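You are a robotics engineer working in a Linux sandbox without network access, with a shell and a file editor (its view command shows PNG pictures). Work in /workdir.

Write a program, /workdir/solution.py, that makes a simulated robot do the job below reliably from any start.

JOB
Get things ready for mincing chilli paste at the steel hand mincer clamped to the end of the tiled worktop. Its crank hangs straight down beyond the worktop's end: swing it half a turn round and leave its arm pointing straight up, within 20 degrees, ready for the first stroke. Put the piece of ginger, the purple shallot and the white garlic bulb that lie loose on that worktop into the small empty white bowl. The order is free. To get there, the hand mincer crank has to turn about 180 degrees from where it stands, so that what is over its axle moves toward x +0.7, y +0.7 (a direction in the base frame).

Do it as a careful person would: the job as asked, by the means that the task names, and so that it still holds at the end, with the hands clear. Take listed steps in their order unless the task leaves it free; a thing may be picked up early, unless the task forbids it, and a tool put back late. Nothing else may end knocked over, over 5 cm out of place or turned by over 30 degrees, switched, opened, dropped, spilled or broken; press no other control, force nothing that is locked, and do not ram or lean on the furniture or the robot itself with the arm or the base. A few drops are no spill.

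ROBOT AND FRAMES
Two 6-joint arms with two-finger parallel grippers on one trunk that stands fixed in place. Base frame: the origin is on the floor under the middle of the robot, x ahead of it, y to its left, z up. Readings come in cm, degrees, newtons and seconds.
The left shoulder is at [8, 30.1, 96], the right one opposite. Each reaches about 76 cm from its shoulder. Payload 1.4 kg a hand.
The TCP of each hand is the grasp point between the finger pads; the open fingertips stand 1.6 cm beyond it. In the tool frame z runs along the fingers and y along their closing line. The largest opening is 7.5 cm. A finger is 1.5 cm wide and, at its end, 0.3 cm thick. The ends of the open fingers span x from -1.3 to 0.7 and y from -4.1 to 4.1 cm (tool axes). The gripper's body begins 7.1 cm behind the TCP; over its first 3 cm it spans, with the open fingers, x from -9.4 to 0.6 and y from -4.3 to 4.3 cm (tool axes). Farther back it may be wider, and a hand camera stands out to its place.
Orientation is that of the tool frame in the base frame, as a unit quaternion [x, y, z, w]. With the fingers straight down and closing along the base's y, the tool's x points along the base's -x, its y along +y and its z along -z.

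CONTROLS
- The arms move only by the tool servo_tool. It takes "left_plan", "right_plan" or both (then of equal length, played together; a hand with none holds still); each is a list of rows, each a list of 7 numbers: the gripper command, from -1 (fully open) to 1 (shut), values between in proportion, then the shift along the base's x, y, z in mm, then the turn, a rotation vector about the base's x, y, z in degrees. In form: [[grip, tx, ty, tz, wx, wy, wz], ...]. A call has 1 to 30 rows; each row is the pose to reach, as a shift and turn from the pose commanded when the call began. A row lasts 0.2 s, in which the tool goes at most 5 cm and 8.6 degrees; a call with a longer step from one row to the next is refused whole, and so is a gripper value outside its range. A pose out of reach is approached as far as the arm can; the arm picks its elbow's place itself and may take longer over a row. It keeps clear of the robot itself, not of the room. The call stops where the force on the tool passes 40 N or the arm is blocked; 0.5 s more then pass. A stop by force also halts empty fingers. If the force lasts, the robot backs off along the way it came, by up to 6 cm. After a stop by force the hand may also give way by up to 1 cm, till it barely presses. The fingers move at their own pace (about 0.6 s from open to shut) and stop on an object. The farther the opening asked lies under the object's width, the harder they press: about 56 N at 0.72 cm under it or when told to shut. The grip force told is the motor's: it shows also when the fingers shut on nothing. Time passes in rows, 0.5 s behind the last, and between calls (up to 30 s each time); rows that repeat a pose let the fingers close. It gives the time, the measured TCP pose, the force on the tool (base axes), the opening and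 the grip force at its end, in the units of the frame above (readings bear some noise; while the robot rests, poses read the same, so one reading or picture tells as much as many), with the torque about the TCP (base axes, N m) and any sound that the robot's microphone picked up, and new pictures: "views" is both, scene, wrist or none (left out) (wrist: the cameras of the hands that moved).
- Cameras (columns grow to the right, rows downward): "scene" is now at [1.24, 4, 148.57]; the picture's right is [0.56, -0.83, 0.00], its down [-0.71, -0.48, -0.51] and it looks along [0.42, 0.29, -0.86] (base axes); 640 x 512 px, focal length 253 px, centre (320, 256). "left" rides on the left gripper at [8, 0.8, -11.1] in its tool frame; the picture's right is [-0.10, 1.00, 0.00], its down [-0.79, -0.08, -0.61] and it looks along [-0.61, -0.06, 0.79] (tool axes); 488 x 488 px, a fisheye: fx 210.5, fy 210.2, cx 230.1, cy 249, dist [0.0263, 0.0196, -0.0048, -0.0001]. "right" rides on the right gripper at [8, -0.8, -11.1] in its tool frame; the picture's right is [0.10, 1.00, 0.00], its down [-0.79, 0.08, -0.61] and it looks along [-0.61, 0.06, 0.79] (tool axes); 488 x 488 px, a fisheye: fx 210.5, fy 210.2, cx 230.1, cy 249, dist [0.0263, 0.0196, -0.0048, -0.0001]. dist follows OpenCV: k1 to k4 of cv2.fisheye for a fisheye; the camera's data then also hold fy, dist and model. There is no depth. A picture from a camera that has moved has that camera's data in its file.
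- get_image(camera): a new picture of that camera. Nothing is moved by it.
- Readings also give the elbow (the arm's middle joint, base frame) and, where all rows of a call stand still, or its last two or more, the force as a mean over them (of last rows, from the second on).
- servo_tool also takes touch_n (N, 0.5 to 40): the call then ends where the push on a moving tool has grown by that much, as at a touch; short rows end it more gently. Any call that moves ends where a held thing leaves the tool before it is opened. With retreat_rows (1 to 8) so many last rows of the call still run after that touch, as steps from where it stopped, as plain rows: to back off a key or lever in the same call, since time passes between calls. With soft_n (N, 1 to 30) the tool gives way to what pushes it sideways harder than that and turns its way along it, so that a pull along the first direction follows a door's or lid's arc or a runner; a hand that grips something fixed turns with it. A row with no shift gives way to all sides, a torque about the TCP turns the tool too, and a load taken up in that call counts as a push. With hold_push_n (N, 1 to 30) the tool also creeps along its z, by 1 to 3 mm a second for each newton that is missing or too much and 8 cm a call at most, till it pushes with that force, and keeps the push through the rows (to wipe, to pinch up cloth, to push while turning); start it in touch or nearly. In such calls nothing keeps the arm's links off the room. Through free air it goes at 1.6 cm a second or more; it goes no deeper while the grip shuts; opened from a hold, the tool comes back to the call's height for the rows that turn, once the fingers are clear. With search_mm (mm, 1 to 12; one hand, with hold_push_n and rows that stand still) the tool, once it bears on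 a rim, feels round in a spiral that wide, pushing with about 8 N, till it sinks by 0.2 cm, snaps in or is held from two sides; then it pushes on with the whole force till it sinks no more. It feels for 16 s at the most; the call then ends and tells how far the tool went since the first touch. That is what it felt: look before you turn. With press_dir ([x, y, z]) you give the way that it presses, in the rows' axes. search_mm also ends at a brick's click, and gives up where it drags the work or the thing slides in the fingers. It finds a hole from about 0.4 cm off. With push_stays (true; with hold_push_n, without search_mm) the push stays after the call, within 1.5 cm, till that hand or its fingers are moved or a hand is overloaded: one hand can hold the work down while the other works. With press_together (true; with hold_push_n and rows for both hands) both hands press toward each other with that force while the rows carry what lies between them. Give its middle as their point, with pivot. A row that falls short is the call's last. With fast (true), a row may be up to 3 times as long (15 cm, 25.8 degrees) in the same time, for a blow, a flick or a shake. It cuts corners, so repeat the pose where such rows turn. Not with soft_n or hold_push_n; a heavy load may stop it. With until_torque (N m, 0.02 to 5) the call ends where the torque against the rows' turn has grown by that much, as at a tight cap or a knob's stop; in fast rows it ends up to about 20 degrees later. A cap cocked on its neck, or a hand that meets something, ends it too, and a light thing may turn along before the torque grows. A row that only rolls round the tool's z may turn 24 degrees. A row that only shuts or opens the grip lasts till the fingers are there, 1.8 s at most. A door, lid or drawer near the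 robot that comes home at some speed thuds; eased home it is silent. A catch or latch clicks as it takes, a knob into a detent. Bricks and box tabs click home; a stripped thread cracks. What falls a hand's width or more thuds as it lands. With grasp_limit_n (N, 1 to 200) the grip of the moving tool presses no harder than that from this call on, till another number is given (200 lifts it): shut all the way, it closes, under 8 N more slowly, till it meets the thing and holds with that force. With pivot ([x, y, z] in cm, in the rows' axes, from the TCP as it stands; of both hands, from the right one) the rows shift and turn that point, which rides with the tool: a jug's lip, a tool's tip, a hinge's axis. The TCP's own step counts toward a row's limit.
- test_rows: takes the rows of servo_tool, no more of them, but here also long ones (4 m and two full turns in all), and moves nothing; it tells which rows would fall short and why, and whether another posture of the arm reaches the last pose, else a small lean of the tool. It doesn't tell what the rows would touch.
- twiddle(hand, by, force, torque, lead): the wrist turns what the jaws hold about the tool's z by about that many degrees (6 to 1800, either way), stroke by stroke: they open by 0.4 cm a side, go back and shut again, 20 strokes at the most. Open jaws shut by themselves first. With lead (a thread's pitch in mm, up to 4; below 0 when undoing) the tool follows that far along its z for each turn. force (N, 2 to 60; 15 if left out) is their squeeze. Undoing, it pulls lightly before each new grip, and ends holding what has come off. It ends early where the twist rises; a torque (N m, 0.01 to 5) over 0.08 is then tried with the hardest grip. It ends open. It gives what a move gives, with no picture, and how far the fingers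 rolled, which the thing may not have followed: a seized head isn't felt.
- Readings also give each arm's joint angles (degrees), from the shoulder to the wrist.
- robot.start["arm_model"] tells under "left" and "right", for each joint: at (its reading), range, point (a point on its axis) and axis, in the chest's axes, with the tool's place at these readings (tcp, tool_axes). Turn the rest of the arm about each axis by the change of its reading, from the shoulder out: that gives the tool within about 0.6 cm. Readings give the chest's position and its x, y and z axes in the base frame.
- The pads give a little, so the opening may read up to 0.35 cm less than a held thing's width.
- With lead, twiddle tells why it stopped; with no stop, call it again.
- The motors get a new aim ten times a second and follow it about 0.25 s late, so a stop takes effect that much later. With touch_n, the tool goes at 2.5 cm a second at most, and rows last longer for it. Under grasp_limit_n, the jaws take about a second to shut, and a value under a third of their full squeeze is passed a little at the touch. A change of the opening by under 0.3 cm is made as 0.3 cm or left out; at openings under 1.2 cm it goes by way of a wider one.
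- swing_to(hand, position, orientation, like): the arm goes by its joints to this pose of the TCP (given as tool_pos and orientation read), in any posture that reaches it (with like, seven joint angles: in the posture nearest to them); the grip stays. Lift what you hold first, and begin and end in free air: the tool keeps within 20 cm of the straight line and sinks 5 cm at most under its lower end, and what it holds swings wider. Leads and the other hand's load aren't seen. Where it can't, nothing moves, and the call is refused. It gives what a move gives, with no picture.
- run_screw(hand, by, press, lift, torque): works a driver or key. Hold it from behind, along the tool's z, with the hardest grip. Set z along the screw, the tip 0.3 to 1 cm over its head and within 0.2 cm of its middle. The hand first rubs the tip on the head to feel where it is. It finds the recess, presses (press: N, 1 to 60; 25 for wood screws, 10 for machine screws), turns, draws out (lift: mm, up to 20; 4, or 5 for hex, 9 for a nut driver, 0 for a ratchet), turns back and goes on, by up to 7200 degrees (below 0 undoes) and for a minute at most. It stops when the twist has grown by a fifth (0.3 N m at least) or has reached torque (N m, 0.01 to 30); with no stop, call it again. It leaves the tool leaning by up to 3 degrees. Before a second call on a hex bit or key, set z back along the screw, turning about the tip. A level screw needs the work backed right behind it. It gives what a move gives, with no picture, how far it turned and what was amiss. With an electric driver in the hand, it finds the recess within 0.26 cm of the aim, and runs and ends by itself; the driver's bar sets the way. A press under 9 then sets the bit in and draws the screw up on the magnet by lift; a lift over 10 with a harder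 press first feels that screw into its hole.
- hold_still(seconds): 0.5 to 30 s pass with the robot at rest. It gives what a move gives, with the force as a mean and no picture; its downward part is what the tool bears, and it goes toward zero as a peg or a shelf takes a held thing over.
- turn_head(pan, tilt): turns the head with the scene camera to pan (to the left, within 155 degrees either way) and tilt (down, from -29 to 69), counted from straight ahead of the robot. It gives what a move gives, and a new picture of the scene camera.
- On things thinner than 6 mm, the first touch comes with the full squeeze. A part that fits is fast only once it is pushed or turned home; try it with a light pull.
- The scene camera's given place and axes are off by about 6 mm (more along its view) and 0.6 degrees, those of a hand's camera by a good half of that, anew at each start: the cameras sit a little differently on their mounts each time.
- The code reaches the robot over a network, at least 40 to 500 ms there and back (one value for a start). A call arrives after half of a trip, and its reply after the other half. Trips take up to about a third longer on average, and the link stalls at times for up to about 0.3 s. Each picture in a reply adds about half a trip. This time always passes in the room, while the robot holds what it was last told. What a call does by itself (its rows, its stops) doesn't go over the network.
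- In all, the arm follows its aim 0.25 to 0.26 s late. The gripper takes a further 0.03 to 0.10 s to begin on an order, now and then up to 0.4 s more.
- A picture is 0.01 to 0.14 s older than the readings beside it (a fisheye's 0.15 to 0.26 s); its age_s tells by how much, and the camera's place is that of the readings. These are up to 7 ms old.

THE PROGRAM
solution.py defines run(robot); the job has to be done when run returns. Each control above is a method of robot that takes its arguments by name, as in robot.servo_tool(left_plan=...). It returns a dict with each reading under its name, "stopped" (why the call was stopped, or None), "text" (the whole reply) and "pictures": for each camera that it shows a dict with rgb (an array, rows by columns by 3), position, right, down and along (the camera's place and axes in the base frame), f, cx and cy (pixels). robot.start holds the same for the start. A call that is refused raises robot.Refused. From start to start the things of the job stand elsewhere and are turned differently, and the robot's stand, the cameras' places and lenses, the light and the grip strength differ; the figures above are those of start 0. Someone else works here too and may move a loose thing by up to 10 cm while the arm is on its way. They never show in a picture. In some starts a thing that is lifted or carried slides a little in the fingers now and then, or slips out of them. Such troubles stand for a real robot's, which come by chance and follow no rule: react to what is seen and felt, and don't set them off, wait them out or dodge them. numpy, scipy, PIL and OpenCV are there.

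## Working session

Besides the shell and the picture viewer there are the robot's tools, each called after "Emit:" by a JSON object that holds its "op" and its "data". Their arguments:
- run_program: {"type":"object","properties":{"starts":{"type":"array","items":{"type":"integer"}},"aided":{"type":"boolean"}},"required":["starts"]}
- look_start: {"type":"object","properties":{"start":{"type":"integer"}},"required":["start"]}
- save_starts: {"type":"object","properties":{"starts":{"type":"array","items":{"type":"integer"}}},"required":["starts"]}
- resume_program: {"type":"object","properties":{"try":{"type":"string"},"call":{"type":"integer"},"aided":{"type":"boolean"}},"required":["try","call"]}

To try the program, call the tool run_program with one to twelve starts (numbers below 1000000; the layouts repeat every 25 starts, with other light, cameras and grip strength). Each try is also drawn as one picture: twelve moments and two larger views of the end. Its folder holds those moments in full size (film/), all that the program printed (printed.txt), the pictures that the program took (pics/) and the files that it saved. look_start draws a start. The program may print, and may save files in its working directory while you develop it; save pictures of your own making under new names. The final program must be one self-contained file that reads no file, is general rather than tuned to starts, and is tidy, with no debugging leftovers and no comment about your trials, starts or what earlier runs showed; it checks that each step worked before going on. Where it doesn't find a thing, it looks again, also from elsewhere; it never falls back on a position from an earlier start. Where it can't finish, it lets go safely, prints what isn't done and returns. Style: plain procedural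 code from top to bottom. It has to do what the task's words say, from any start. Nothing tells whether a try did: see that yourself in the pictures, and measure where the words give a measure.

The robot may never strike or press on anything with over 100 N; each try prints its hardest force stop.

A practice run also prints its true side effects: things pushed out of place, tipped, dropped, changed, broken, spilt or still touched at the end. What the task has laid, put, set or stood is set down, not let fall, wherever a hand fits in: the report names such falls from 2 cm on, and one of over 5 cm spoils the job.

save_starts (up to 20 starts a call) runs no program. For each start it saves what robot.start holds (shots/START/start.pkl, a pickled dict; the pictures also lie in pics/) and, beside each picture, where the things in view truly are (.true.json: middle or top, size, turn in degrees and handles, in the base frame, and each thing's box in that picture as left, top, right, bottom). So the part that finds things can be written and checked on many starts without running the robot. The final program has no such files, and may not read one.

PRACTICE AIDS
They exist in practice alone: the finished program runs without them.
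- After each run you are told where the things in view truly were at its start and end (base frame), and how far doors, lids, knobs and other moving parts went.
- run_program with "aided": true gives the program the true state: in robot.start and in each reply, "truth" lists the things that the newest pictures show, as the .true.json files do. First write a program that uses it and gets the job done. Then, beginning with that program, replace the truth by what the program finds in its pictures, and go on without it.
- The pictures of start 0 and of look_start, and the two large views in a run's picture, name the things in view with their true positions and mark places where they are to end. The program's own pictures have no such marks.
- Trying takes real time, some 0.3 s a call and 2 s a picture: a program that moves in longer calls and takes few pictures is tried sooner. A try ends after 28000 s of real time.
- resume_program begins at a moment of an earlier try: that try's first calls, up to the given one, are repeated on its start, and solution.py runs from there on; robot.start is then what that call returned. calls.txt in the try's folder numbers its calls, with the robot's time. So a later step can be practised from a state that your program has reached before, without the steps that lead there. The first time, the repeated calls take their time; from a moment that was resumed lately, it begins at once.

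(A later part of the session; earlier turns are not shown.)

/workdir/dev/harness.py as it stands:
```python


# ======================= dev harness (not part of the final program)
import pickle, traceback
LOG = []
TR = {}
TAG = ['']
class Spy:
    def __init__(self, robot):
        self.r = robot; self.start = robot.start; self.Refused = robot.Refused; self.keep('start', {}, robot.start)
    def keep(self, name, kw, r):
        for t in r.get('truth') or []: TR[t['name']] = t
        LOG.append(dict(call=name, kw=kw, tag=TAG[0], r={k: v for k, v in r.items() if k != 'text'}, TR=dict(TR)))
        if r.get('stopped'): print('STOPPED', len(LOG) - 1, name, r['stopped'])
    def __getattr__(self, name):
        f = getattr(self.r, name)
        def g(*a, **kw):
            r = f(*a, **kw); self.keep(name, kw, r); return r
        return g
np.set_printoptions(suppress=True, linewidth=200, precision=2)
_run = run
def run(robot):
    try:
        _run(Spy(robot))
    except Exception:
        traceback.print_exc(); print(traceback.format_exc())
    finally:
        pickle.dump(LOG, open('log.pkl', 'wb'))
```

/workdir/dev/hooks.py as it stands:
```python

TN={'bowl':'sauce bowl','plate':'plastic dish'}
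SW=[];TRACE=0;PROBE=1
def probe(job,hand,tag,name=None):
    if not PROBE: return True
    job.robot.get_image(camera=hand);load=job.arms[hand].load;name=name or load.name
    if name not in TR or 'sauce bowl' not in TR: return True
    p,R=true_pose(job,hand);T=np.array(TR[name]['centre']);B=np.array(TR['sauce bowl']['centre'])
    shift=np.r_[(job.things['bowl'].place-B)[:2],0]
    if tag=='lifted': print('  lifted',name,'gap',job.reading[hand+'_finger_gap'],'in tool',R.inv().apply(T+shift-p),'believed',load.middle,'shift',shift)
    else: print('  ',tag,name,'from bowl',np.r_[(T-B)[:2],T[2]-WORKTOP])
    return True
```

```bash
cd /workdir; ls; wc -l src/* dev/hooks.py dev/harness.py; cat b.sh build.sh; cat src/p1_arm.py
```

```text
__pycache__
b.sh
build.sh
dev
pics
runs
shots
solution.py
src
start0
  134 src/p1_arm.py
  418 src/p2_sight.py
  158 src/p3_look.py
  285 src/p4_fetch.py
  143 src/p5_crank.py
  100 src/p6_main.py
   12 dev/hooks.py
   28 dev/harness.py
 1278 total
#!/bin/bash
cd /workdir; ./build.sh src/p1_arm.py src/p2_sight.py src/p3_look.py src/p4_fetch.py src/p5_crank.py src/p6_main.py dev/hooks.py dev/harness.py
#!/bin/bash
# usage: build.sh files...   (concatenates into solution.py)
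cd /workdir; cat "$@" > solution.py; python3 -m py_compile solution.py && wc -l solution.py
"""Put the ginger, the garlic and the shallot into the white bowl and swing the mincer's crank up.

Lengths are in cm, angles in degrees, places in the base frame.
"""
from types import SimpleNamespace

import cv2
import numpy as np
from scipy.optimize import least_squares
from scipy.spatial.transform import Rotation, Slerp

UP = np.array([0.0, 0.0, 1.0])
FINGERS_DOWN = Rotation.from_quat([0, 1, 0, 0])

# The arms. Joints are counted as heading, shoulder, elbow, wrist pitch, wrist yaw and roll.
ARM_BASE = {"left": np.array([6.0, 30.0, 96.0]), "right": np.array([6.0, -30.0, 96.0])}
SHOULDER_OUT, UPPER_ARM, FOREARM, WRIST_LINK, ELBOW_STRAIGHT = 2.0, 26.4, 25.22, 7.4, 13.75
WRIST_IN_TOOL = np.array([-4.39, 0.0, -16.62])
JOINT_LOW = np.array([-85.0, -80.0, 42.0, -84.0, -80.0, -114.0])
JOINT_HIGH = np.array([85.0, 110.0, 165.0, 84.0, 80.0, 114.0])
JOINT_STIFFNESS = np.array([80.0, 80.0, 80.0, 11.0, 10.0, 9.0])  # N m per radian
FULL_GAP = 7.5


# ---------------------------------------------------------------- kinematics

def hand_turn(heading, lean=0.0, roll=0.0, side=0.0):
    """Tool orientation: fingers down, rolled, leaning toward the heading and tipped sideways."""
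    heading, lean, roll, side = np.broadcast_arrays(heading, lean, roll, side)
    tipped = Rotation.from_euler("ZXY", np.stack([heading, side, -lean], -1), degrees=True)
    return tipped * FINGERS_DOWN * Rotation.from_rotvec(roll[..., None] * UP, degrees=True)


def tool_pose(hand, joints):
    """TCP and orientation for one set of joint angles, or for many."""
    heading, shoulder, elbow, wrist, yaw, roll = np.radians(joints).T
    forearm, pitch = shoulder + elbow - np.radians(ELBOW_STRAIGHT), shoulder + elbow + wrist
    out = SHOULDER_OUT + UPPER_ARM * np.sin(shoulder) + FOREARM * np.sin(forearm) + WRIST_LINK * np.sin(pitch)
    rise = UPPER_ARM * np.cos(shoulder) + FOREARM * np.cos(forearm) + WRIST_LINK * np.cos(pitch)
    turn = Rotation.from_rotvec(heading[..., None] * UP) * Rotation.from_euler("YXZ", np.stack([pitch, yaw, roll], -1))
    centre = ARM_BASE[hand] + np.stack([out * np.cos(heading), out * np.sin(heading), rise], -1)
    return centre - turn.apply(WRIST_IN_TOOL), turn


def joints_for(hand, place, turn):
    """Joint angles for one pose, or for many. A pose out of reach gives a straight elbow."""
    x, y, rise = (place + turn.apply(WRIST_IN_TOOL) - ARM_BASE[hand]).T
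    heading = np.arctan2(y, x)
    pitch, yaw, roll = (Rotation.from_rotvec(-heading[..., None] * UP) * turn).as_euler("YXZ").T
    pitch = pitch % (2 * np.pi)
    out = np.hypot(x, y) - SHOULDER_OUT - WRIST_LINK * np.sin(pitch)
    rise = rise - WRIST_LINK * np.cos(pitch)
    bend = np.arccos(np.clip((out ** 2 + rise ** 2 - UPPER_ARM ** 2 - FOREARM ** 2) / (2 * UPPER_ARM * FOREARM), -1, 1))
    shoulder = np.arctan2(out, rise) - np.arctan2(FOREARM * np.sin(bend), UPPER_ARM + FOREARM * np.cos(bend))
    elbow = bend + np.radians(ELBOW_STRAIGHT)
    return np.degrees(np.stack([heading, shoulder, elbow, pitch - shoulder - elbow, yaw, roll], -1))


def read_joints(job, hand):
    """The joint angles that go with the latest reading of the tool's pose."""
    turn = Rotation.from_quat(job.reading[hand + "_orientation"])
    return joints_for(hand, np.array(job.reading[hand + "_tool_pos"]), turn)


def true_pose(job, hand):
    """Where the tool is, with the joints' calibrated offsets added to the reading."""
    return tool_pose(hand, read_joints(job, hand) + job.arms[hand].offsets)


def motor_joints(job, hand, place, turn):
    """What the motors must read for the tool to be truly at this pose."""
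    return joints_for(hand, place, turn) - job.arms[hand].offsets


def joint_margin(joints):
    """Degrees left to the nearest limit of the working range."""
    return np.minimum(joints - JOINT_LOW, JOINT_HIGH - joints).min(-1)


# ---------------------------------------------------------------- motion

def play(job, hand, waypoints, pace=2.5, rest=0, **options):
    """Send the arm through motor joint angles, at pace cm a row. Tells whether it ran to the end."""
    arm = job.arms[hand]
    corners = np.vstack([arm.aim, waypoints])
    places, turns = tool_pose(hand, corners)
    rows_needed = np.maximum(np.linalg.norm(np.diff(places, axis=0), axis=1) / pace,
                             np.abs(np.diff(corners, axis=0)).max(1) / (2.4 * pace))
    rows_needed = np.maximum(rows_needed, np.degrees((turns[1:] * turns[:-1].inv()).magnitude()) / (2.4 * pace))
    along = np.r_[0, np.cumsum(rows_needed + 1e-6)]
    stations = np.linspace(0, along[-1], int(along[-1]) + 2)[1:]
    stations = np.r_[stations, [along[-1]] * rest]
    path = np.stack([np.interp(stations, along, column) for column in corners.T], -1)
    grip = 1 - 2 * arm.gap / FULL_GAP
    for part in np.array_split(path, (len(path) + 24) // 25):
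        origin, origin_turn = tool_pose(hand, arm.aim)
        places, turns = tool_pose(hand, part)
        rows = np.c_[np.full(len(part), grip), 10 * (places - origin), (turns * origin_turn.inv()).as_rotvec(degrees=True)]
        job.reading = job.robot.servo_tool(**{hand + "_plan": rows.tolist()}, views="none", **options)
        if job.reading["stopped"]:
            arm.aim = read_joints(job, hand)
            return False
        arm.aim = part[-1]
    return True


def move_straight(job, hand, place, turn, pace=1.5):
    """Move the tool along a straight line to a true pose."""
    arm = job.arms[hand]
    start, start_turn = tool_pose(hand, arm.aim + arm.offsets)
    share = np.linspace(0, 1, 9)[1:]
    turns = Slerp([0, 1], Rotation.concatenate([start_turn, turn]))(share)
    return play(job, hand, motor_joints(job, hand, start + share[:, None] * (place - start), turns), pace)


def settle(job, hand, place, turn, within=0.15):
    """Take up what the soft joints fall short of a true pose. Tells whether the tool got near it."""
    arm = job.arms[hand]
    goal = motor_joints(job, hand, place, turn)
    for _ in range(4):
        if np.linalg.norm(true_pose(job, hand)[0] - place) < within:
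            break
        lead = np.clip(arm.aim - read_joints(job, hand), -3, 3)
        if not play(job, hand, [goal + lead], rest=1):
            return False
    return np.linalg.norm(true_pose(job, hand)[0] - place) < 0.8


def set_gap(job, hand, gap, **options):
    """Open or shut the fingers while the arm stands, and tell the gap that they come to."""
    arm = job.arms[hand]
    arm.gap = float(np.clip(gap, 0, FULL_GAP))
    play(job, hand, [arm.aim], rest=3, **options)
    return job.reading[hand + "_finger_gap"]
```

```bash
cd /workdir; cat src/p2_sight.py
```

```text
# ---------------------------------------------------------------- shapes

WORKTOP = 73.9
TO_WALL = np.array([1.0, 1.0, 0.0]) / np.sqrt(2)
OFF_END = np.cross(UP, TO_WALL)
ROOM_AXES = np.array([TO_WALL, OFF_END, UP])

# Tint is log(red / green) and log(green / blue) against the worktop's. Level is the height over the
# worktop of the middle that is tracked: the rim's for a dish. Length is that of the axis of a long thing.
KINDS = {
    "bowl": SimpleNamespace(tint=(0.027, 0.058), radius=5.9, level=5.55, height=5.6, length=0.0, dish=True),
    "plate": SimpleNamespace(tint=(-0.80, 0.42), radius=10.0, level=2.2, height=2.4, length=0.0, dish=True),
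    "ginger": SimpleNamespace(tint=(0.25, 0.41), radius=1.6, level=1.3, height=2.7, length=5.2, dish=False),
    "garlic": SimpleNamespace(tint=(0.065, 0.055), radius=2.1, level=1.7, height=3.7, length=0.0, dish=False),
    "shallot": SimpleNamespace(tint=(0.40, 0.15), radius=1.4, level=1.4, height=3.1, length=0.0, dish=False),
    "grip": SimpleNamespace(tint=(0.27, 0.33), radius=1.2, level=3.5, height=4.7, length=6.3, dish=False),
}
LOOSE = ("ginger", "garlic", "shallot")


def unit(vectors):
    return vectors / np.linalg.norm(vectors, axis=-1, keepdims=True)


def box_points(xs, ys, zs):
    return np.stack(np.meshgrid(xs, ys, zs), -1).reshape(-1, 3)


def finger_points(gap, side):
    """Points on one finger, in the tool frame."""
    points = []
    for z in np.linspace(1.6, -6.2, 11):
        back = np.interp(z, [-6.2, -5, -4, -2, 0, 1.6], [-9.6, -9.5, -7.2, -4.2, -2.0, -0.6])
        thick = np.interp(z, [-5.8, 1.6], [2.4, 0.3])
        points.append(box_points(np.linspace(back, 0.65, 4), side * (gap / 2 + np.array([0, thick])), z))
    return np.vstack(points)


def hand_parts(gap):
    """Points on the two fingers, the body with its motor and the camera, in the tool frame."""
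    body = np.vstack([box_points(np.linspace(-9.4, 0.6, 5), np.linspace(-4.6, 4.6, 7), [-6.8, -10]),
                      box_points([-7.6, -1.2], [-3.2, 0, 3.2], [-13, -17, -22])])
    camera = box_points([3, 5.5, 7.4, 10.3], [-2.2, 0, 2.2], [-10.6, -13.6])
    return finger_points(gap, -1), finger_points(gap, 1), body, camera


def thing_points(name, middle, axis):
    """Points on a loose thing: a ball, drawn out along its axis if it is long."""
    kind = KINDS[name]
    ball = unit(np.delete(box_points(*[[-1.0, 0.0, 1.0]] * 3), 13, 0))
    if not kind.length:
        return middle + kind.radius * ball
    stations = [(-0.62, 0.5), (-0.3, 0.75), (0.0, 0.95), (0.3, 0.75), (0.62, 0.5)]
    return np.vstack([middle + at * kind.length * axis + size * kind.radius * ball for at, size in stations])


# ---------------------------------------------------------------- pictures

def to_pixels(lens, points):
    """Pixels of points that are given in the camera's frame."""
    x, y, z = np.moveaxis(points, -1, 0)
    if lens.get("model") == "fisheye":
        radial = np.hypot(x, y) + 1e-9
        angle = np.arctan2(radial, z)
        scale = angle * np.polyval([*lens["dist"][::-1], 1], angle ** 2) / radial
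    else:
        scale = 1 / np.maximum(z, 1e-3)
    return np.stack([lens["cx"] + lens["f"] * scale * x, lens["cy"] + lens.get("fy", lens["f"]) * scale * y], -1)


def to_rays(lens, pixels):
    """Unit rays of pixels, in the camera's frame."""
    x, y = (pixels[..., 0] - lens["cx"]) / lens["f"], (pixels[..., 1] - lens["cy"]) / lens.get("fy", lens["f"])
    if lens.get("model") != "fisheye":
        return unit(np.stack([x, y, np.ones_like(x)], -1))
    angle = radial = np.hypot(x, y) + 1e-9
    for _ in range(10):
        angle = radial / np.polyval([*lens["dist"][::-1], 1], angle ** 2)
    return np.stack([x * np.sin(angle) / radial, y * np.sin(angle) / radial, np.cos(angle)], -1)


def told_camera(picture):
    """A camera's place and orientation as the robot tells them."""
    axes = np.array([picture["right"], picture["down"], picture["along"]], float).T
    return np.array(picture["position"], float), Rotation.from_matrix(axes)


def sample(view, image, points):
    """An image's values where these points in the room appear; nan outside of it."""
    seen = to_pixels(view.lens, (points - view.place) @ view.turn.as_matrix()).astype(np.float32)
    return cv2.remap(image, seen, None, cv2.INTER_LINEAR, borderValue=(np.nan,) * 4)


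def grid_around(middle, reach, step, axes=np.eye(3)[:2]):
    """A square grid of points in the plane of two axes; level if they are left out."""
    steps = np.arange(-round(reach / step), round(reach / step) + 1) * step
    return middle + steps[None, :, None] * axes[0] + steps[:, None, None] * axes[1]


def meet_plane(view, ray, point, normal=UP):
    """Where a ray of the camera meets the plane through a point."""
    direction = view.turn.apply(ray)
    return view.place + direction * ((point - view.place) @ normal) / (direction @ normal)


def hidden_by_hand(job, hand, lens):
    """The pixels of a hand's camera that show the hand, what it holds or the black border."""
    arm = job.arms[hand]
    parts = list(hand_parts(job.reading[hand + "_finger_gap"])[:3])
    if arm.load is not None:
        parts.append(arm.load.points)
    errors = job.errors[hand]
    turn = (arm.mount_turn * Rotation.from_rotvec(errors[:3], degrees=True)).as_matrix()
    hidden = np.ones(lens["rgb"].shape[:2], np.uint8)
    cv2.circle(hidden, (round(lens["cx"]), round(lens["cy"])), round(1.15 * lens["f"]), 0, -1)
    for part in parts:
        pixels = to_pixels(lens, (part - arm.mount - arm.mount_turn.apply(errors[3:6])) @ turn)
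        cv2.fillConvexPoly(hidden, cv2.convexHull(pixels.round().astype(np.int32)), 1)
    return cv2.dilate(hidden, cv2.getStructuringElement(cv2.MORPH_ELLIPSE, (11, 11))) > 0


def make_view(job, camera, picture):
    """Work a picture up: its colours and the camera's orientation in the room."""
    rgb = np.asarray(picture["rgb"])
    red, green, blue = np.moveaxis(np.log(rgb.astype(np.float32) + 6), -1, 0)
    colour = cv2.GaussianBlur(np.dstack([red - green, green - blue, green]), (0, 0), 0.7)
    view = SimpleNamespace(camera=camera, lens=picture, colour=colour, sights={}, joints=None)
    hidden = np.zeros(green.shape, bool)
    if camera in job.arms:
        arm = job.arms[camera]
        place, turn = told_camera(picture)
        turn = turn * arm.mount_turn.inv()
        view.joints = joints_for(camera, place - turn.apply(arm.mount), turn)
        hidden = hidden_by_hand(job, camera, picture)
        if job.reading[camera + "_finger_gap"] > FULL_GAP - 0.05:
            arm.brightest = np.maximum(arm.brightest, rgb[..., 1].astype(np.float32))
            arm.tips = find_fingertips(arm, picture)
    colour[hidden | (cv2.dilate(rgb.max(2), np.ones((2, 2), np.uint8)) > 252)] = np.nan
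    places, turns = camera_poses(job, camera, [view], job.errors[camera])
    view.place, view.turn = places[0], turns[0]
    view.room_turn, view.room_weight = align_with_room(view, hidden)
    view.turn = view.room_turn
    job.views.append(view)
    return view


def find_fingertips(arm, lens):
    """Pairs of an open fingertip in the tool frame and its ray, from what has stayed dark in all pictures."""
    found = []
    for side in (-1, 1):
        tip = np.array([0.65, side * (FULL_GAP / 2 + 0.2), 1.6])
        corner = (to_pixels(lens, arm.mount_turn.inv().apply(tip - arm.mount)) - 18).round().astype(int)
        patch = arm.brightest[corner[1]:corner[1] + 48, corner[0]:corner[0] + 37]
        patch = cv2.resize(patch, None, fx=4, fy=4, interpolation=cv2.INTER_LINEAR)
        dark, bright = np.percentile(patch[-24:], 10), np.percentile(patch[:64], 40)
        labels = cv2.connectedComponents((patch < (dark + bright) / 2).astype(np.uint8))[1]
        rows, columns = np.nonzero(labels == labels[-1, patch[-1].argmin()])
        end = rows < rows.min() + 12
        around = patch[max(rows.min() - 24, 0):max(rows.min() - 8, 1), max(columns[end].min() - 12, 0):columns[end].max() + 12]
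        if bright > 1.6 * dark and rows.min() > 12 and np.ptp(columns[end]) < 32 and around.min() > 0.4 * dark + 0.6 * bright:
            found.append((tip, to_rays(lens, corner + np.array([columns[end].mean(), rows.min()]) / 4 - [0.4, 1.0])))
    return found


def align_with_room(view, hidden):
    """The camera's orientation at which straight edges run along the room's axes, and how well it is known."""
    gray = cv2.cvtColor(np.ascontiguousarray(view.lens["rgb"]), cv2.COLOR_RGB2GRAY)
    segments = cv2.createLineSegmentDetector().detect(gray)[0]
    ends = np.zeros((0, 2, 2)) if segments is None else segments.reshape(-1, 2, 2).astype(float)
    length = np.linalg.norm(ends[:, 0] - ends[:, 1], axis=1)
    column, row = np.clip(ends.mean(1), 0, np.array(gray.shape[::-1]) - 1).astype(int).T
    keep = (length > 10) & ~hidden[row, column]
    rays, length = to_rays(view.lens, ends[keep]), length[keep]
    normals, middles = unit(np.cross(rays[:, 0], rays[:, 1])), unit(rays.sum(1))
    turn, each = view.turn, np.arange(len(length))
    for spread in (6, 5, 4, 3, 2, 1.5, 1, 0.7, 0.5, 0.5, 0.5):
        across = normals @ turn.as_matrix().T
        lever = np.sqrt(np.maximum(1 - (middles @ turn.as_matrix().T @ ROOM_AXES.T) ** 2, 0)) + 1e-3
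        misses = np.degrees(across @ ROOM_AXES.T) / lever
        axis = np.abs(misses).argmin(1)
        miss, lever = misses[each, axis], lever[each, axis]
        variance = spread ** 2 + (20 / length) ** 2
        weight = np.minimum(length, 60) / 20 / variance / (1 + miss ** 2 / variance) ** 2 * (lever > 0.25)
        slopes = np.cross(across, ROOM_AXES[axis]) / lever[:, None]
        information = (slopes.T * weight) @ slopes + np.eye(3) / 25
        pull = (slopes.T * weight) @ miss + (turn * view.turn.inv()).as_rotvec(degrees=True) / 25
        turn = Rotation.from_rotvec(-np.linalg.solve(information, pull), degrees=True) * turn
    covariance = 2 * np.linalg.inv(information) + 0.25 ** 2 * np.eye(3)
    return turn, np.linalg.cholesky(np.linalg.inv(covariance)).T


# ---------------------------------------------------------------- finding things

def ground_colour(view, middle, reach):
    """The commonest pale colour round a place: the worktop's, or the wall's behind the crank."""
    colours = sample(view, view.colour, grid_around(middle, reach, reach / 40)).reshape(-1, 3)
    colours = colours[np.abs(colours[:, :2]).max(1) < 0.25]
    if len(colours) < 100:
        return None
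    colours = colours[colours[:, 2] > np.percentile(colours[:, 2], 85) - 0.45]
    seeds = colours[::len(colours) // 150 + 1]
    close = np.linalg.norm(colours[None, :, :2] - seeds[:, None, :2], axis=2) < 0.022
    return np.median(colours[close[close.sum(1).argmax()]], 0)


def likeness(colour, name):
    """From 0 for the ground's colour and for strange ones to 1 for this thing's."""
    tint = np.array(KINDS[name].tint, np.float32)
    size = np.linalg.norm(tint)
    along = colour[..., :2] @ tint / size ** 2
    across = (colour[..., 0] * tint[1] - colour[..., 1] * tint[0]) / size ** 2
    width = 0.3 * np.abs(along) + 0.03 / size
    return np.clip(along, 0, 1) / (1 + (across / width) ** 4) / (1 + (along / 2.2) ** 8)


def bare(colour):
    """1 where the worktop itself shows."""
    plain = (np.linalg.norm(colour[..., :2], axis=-1) < 0.045) & (colour[..., 2] > -0.8)
    return np.where(np.isnan(colour[..., 2]), np.nan, plain).astype(np.float32)


def mean_within(image, inner, outer):
    """The mean of the known values in a ring round each cell, and the share of them that is known."""
    span = np.arange(-int(outer), int(outer) + 1)
    distance = np.hypot(*np.meshgrid(span, span))
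    ring = ((distance >= inner) & (distance <= outer)).astype(np.float32)
    known, total = (cv2.filter2D(layer.astype(np.float32), -1, ring / ring.sum(), borderType=cv2.BORDER_CONSTANT)
                    for layer in (~np.isnan(image), np.nan_to_num(image)))
    return total / np.maximum(known, 0.05), known


def search(view, colour, name, middle, reach, allowed):
    """The level place within reach of a middle that looks most like the thing, or None."""
    kind = KINDS[name]
    step = min(kind.radius / 5, 0.5)
    points = grid_around(middle, reach + 2.6 * kind.radius, step)
    seen = sample(view, colour, points)
    like = likeness(seen, name).astype(np.float32)
    inner = (1.15 if kind.dish else 1.6) * kind.radius / step
    inside, known = mean_within(like, 0, (0.95 if kind.dish else 0.8) * kind.radius / step)
    outside = mean_within(like, inner, inner + 1.5 / step)[0]
    score = (inside - outside) * np.minimum(known / 0.6, 1)
    score *= np.minimum(mean_within(bare(seen), inner, inner + 1.5 / step)[0] / 0.3, 1) if allowed is None else allowed(points)
    score[np.linalg.norm(points - middle, axis=2) > reach] = 0
    best = np.unravel_index(score.argmax(), score.shape)
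    view.score = score[best]  #DBG
    return points[best] if score[best] > 0.4 else None


def facing_axes(view, middle):
    """Two axes at right angles to the line of sight to a place."""
    sight = unit(middle - view.place)
    first = unit(np.cross(sight, view.turn.apply([0, 1, 0])))
    return np.array([first, np.cross(sight, first)])


def fit_outline(view, like, name, middle):
    """Fit a circle to a round thing's outline. Gives its middle and how many cm that may be off, or None."""
    kind = KINDS[name]
    axes = np.eye(3)[:2] if kind.dish else facing_axes(view, middle)
    angles = np.linspace(0, 2 * np.pi, 48, endpoint=False)
    spokes = np.c_[np.cos(angles), np.sin(angles)]
    radius = kind.radius
    for _ in range(3):
        radii = radius + min(0.8 * radius, 2.2) * np.linspace(-1, 1, 41)
        along = sample(view, like, middle + radii[None, :, None] * (spokes @ axes)[:, None])
        windows = np.lib.stride_tricks.sliding_window_view(along, 13, axis=1)
        drop = np.nan_to_num(windows @ np.array([1, 2, 3, 4, 4, 3, 0, -3, -4, -4, -3, -2, -1]) / 17, nan=-1)
        at = drop[:, 1:-1].argmax(1) + 1
        before, best, after = (drop[np.arange(48), at + shift] for shift in (-1, 0, 1))
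        good = (best > 0.25) & (np.minimum(before, after) > -1) & (best >= np.maximum(before, after))
        if kind.dish:
            sight = middle + radius * spokes @ axes - view.place
            good &= np.sum(sight[:, :2] * spokes, 1) > 0.25 * sight[:, 2]
        if good.sum() < 13:
            return None
        edges = radii[at[good] + 6, None] * spokes[good]
        noise = 0.04 + 0.7 * np.linalg.norm(middle - view.place) / view.lens["f"]
        slack = 0.03 * kind.radius if kind.dish else 0.15 * kind.radius

        def misfit(circle):
            return np.r_[(np.linalg.norm(edges - circle[:2], axis=1) - circle[2]) / noise, 2 * (circle[2] - kind.radius) / slack]

        fit = least_squares(misfit, [0, 0, radius], loss="cauchy")
        middle, radius = middle + fit.x[:2] @ axes, fit.x[2]
    agree = np.abs(fit.fun[:-1]) < 2.5
    view.info = (int(agree.sum()), round(radius, 2))  #DBG
    if agree.sum() < 13 or abs(radius / kind.radius - 1) > (0.15 if kind.dish else 0.3):
        return None
    slopes = np.vstack([np.c_[spokes[good][agree], np.ones(agree.sum())] / noise / 2, [0, 0, 1 / slack]])
    return middle, np.sqrt(np.linalg.eigvalsh(np.linalg.inv(slopes.T @ slopes)[:2, :2])[-1]), None


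def fit_blob(view, like, name, middle):
    """The middle of a long thing's patch, how many cm that may be off and its level axis, or None."""
    kind = KINDS[name]
    points = grid_around(middle, 8, 0.1, facing_axes(view, middle))
    seen = sample(view, like, points)
    patch = cv2.morphologyEx((seen > 0.45).astype(np.uint8), cv2.MORPH_CLOSE, np.ones((5, 5), np.uint8))
    labels = cv2.connectedComponents(patch)[1]
    patch = labels == np.bincount(labels[70:91, 70:91].ravel(), minlength=2)[1:].argmax() + 1
    area = patch.sum() * 0.01 / (2 * kind.radius * (kind.length + kind.radius))
    rim = (cv2.dilate(patch.astype(np.uint8), np.ones((5, 5), np.uint8)) > 0) & ~patch
    view.info = (round(area, 2), round(np.isnan(seen[rim]).mean(), 2))  #DBG
    if not 0.25 < area < 1.6 or np.isnan(seen[rim]).mean() > 0.12:
        return None
    rays = points[patch] - view.place
    sight = rays.mean(0)
    level = rays[:, :2] * ((middle[2] - view.place[2]) / rays[:, 2:])
    spread = np.cov(level.T) - np.outer(sight[:2], sight[:2]) / sight[2] ** 2 * (kind.height - kind.level) ** 2 / 5
    axis = np.r_[np.linalg.eigh(spread)[1][:, 1], 0]
    # The nearer end looks larger, so the middle is taken in the plane through the axis.
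    normal = sight - (sight @ axis) * axis
    depth = np.clip((sight @ normal) / (rays @ normal), 0.7, 1.4)
    centre = view.place + np.average(rays * depth[:, None], 0, depth ** 3)
    return centre, 0.15 + 3 * np.isnan(seen[rim]).mean(), axis


def spot(view, name, middle, reach, allowed=None):
    """Look for a thing near a place. Gives its ray, the ray's doubt in degrees, its place and axis, or None."""
    kind = KINDS[name]
    view.score = view.info = None  #DBG
    ground = ground_colour(view, middle, max(reach, 10) + 1.5 * kind.radius)
    if ground is None:
        return None
    colour = view.colour - ground
    rough = search(view, colour, name, middle, reach, allowed)
    if rough is None:
        return None
    fit = (fit_blob if kind.length else fit_outline)(view, likeness(colour, name).astype(np.float32), name, rough)
    if fit is None:
        return None
    centre, doubt, axis = fit
    ray = view.turn.inv().apply(unit(centre - view.place))
    doubt = np.hypot(0.25, np.degrees(np.hypot(doubt, 0.08) / np.linalg.norm(centre - view.place)))
    return SimpleNamespace(ray=ray, doubt=doubt, place=meet_plane(view, ray, middle), axis=axis)


# ---------------------------------------------------------------- calibration

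TIP_DOUBT = 0.25
# How far off each camera's turn and place on its mount and the six joints of its arm may be.
ERROR_SPREAD = {
    "scene": np.array([0.6, 0.6, 0.6, 0.45, 0.45, 0.8, 1, 1, 1, 1, 1, 1]),
    "left": np.array([0.35, 0.35, 0.35, 0.3, 0.3, 0.7, 1.5, 3, 3.5, 4, 2.5, 2.5]),
    "right": np.array([0.35, 0.35, 0.35, 0.3, 0.3, 0.7, 1.5, 3, 3.5, 4, 2.5, 2.5]),
}


def camera_poses(job, camera, views, errors):
    """Where a camera truly was at these views, given its errors."""
    if camera in job.arms:
        arm = job.arms[camera]
        places, turns = tool_pose(camera, np.array([view.joints for view in views]) + errors[6:])
        places, turns = places + turns.apply(arm.mount), turns * arm.mount_turn
    else:
        places, turns = zip(*[told_camera(view.lens) for view in views])
        places, turns = np.array(places), Rotation.concatenate(turns)
    return places + turns.apply(errors[3:6]), turns * Rotation.from_rotvec(errors[:3], degrees=True)


def calibrate(job):
    """Fit the errors of cameras and joints, and the landmarks' places, to all that has been seen."""
    groups = []
    for camera in ERROR_SPREAD:
        views = [view for view in job.views if view.camera == camera]
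        sights = [(k, mark, sight.ray, sight.doubt) for k, view in enumerate(views) for mark, sight in view.sights.items()]
        tips = job.arms[camera].tips if camera in job.arms else []
        if views:
            groups.append((camera, views, Rotation.concatenate([view.room_turn.inv() for view in views]),
                           np.array([view.room_weight for view in views]),
                           [np.array(column) for column in zip(*sights)], np.array(tips)))
    first = np.array([mark.first for mark in job.marks]).reshape(-1, 3)
    cut = 12 * len(groups)

    def misfit(guess):
        marks = guess[cut:].reshape(-1, 3)
        parts = [(marks - first) / [30, 30, 0.25]]
        for (camera, views, from_room, weights, sights, tips), errors in zip(groups, guess[:cut].reshape(-1, 12)):
            places, turns = camera_poses(job, camera, views, errors)
            parts += [errors / ERROR_SPREAD[camera] / 2,
                      np.einsum("nij,nj->ni", weights, (turns * from_room).as_rotvec(degrees=True)) / 2]
            if sights:
                k, mark, rays, doubts = sights
                parts.append(np.degrees(turns[k].apply(rays) - unit(marks[mark] - places[k])) / doubts[:, None] / 2)
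            if len(tips):
                arm = job.arms[camera]
                seen = Rotation.from_rotvec(errors[:3], degrees=True).apply(tips[:, 1])
                due = unit(arm.mount_turn.inv().apply(tips[:, 0] - arm.mount) - errors[3:6])
                parts.append(np.degrees(seen - due) / TIP_DOUBT / 2)
        return np.concatenate([part.ravel() for part in parts])

    guess = np.concatenate([job.errors[group[0]] for group in groups] + [mark.place for mark in job.marks])
    guess = least_squares(misfit, guess, loss="soft_l1", max_nfev=12, ftol=1e-3).x
    guess = least_squares(misfit, guess, loss="cauchy", max_nfev=8, ftol=1e-3).x
    job.cost = misfit(guess)  #DBG
    for mark, place in zip(job.marks, guess[cut:].reshape(-1, 3)):
        mark.place = place
    for (camera, views, *_), errors in zip(groups, guess[:cut].reshape(-1, 12)):
        job.errors[camera] = errors
        if camera in job.arms:
            job.arms[camera].offsets = errors[6:]
        for view, place, turn in zip(views, *camera_poses(job, camera, views, errors)):
            view.place, view.turn = place, turn


def note_sight(job, view, name, sight, still_within=1.5):
    """Enter a sight of a thing. A thing that is new or has been moved becomes a new landmark."""
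    thing = job.things.get(name)
    if thing is not None:
        miss = np.linalg.norm(np.cross(job.marks[thing.mark].place - view.place, view.turn.apply(sight.ray)))
    if thing is None or miss > still_within:
        job.marks.append(SimpleNamespace(first=sight.place, place=sight.place))
        thing = job.things[name] = SimpleNamespace(mark=len(job.marks) - 1, axis=None)
    thing.place, thing.axis = sight.place, sight.axis
    view.sights[thing.mark] = sight
```

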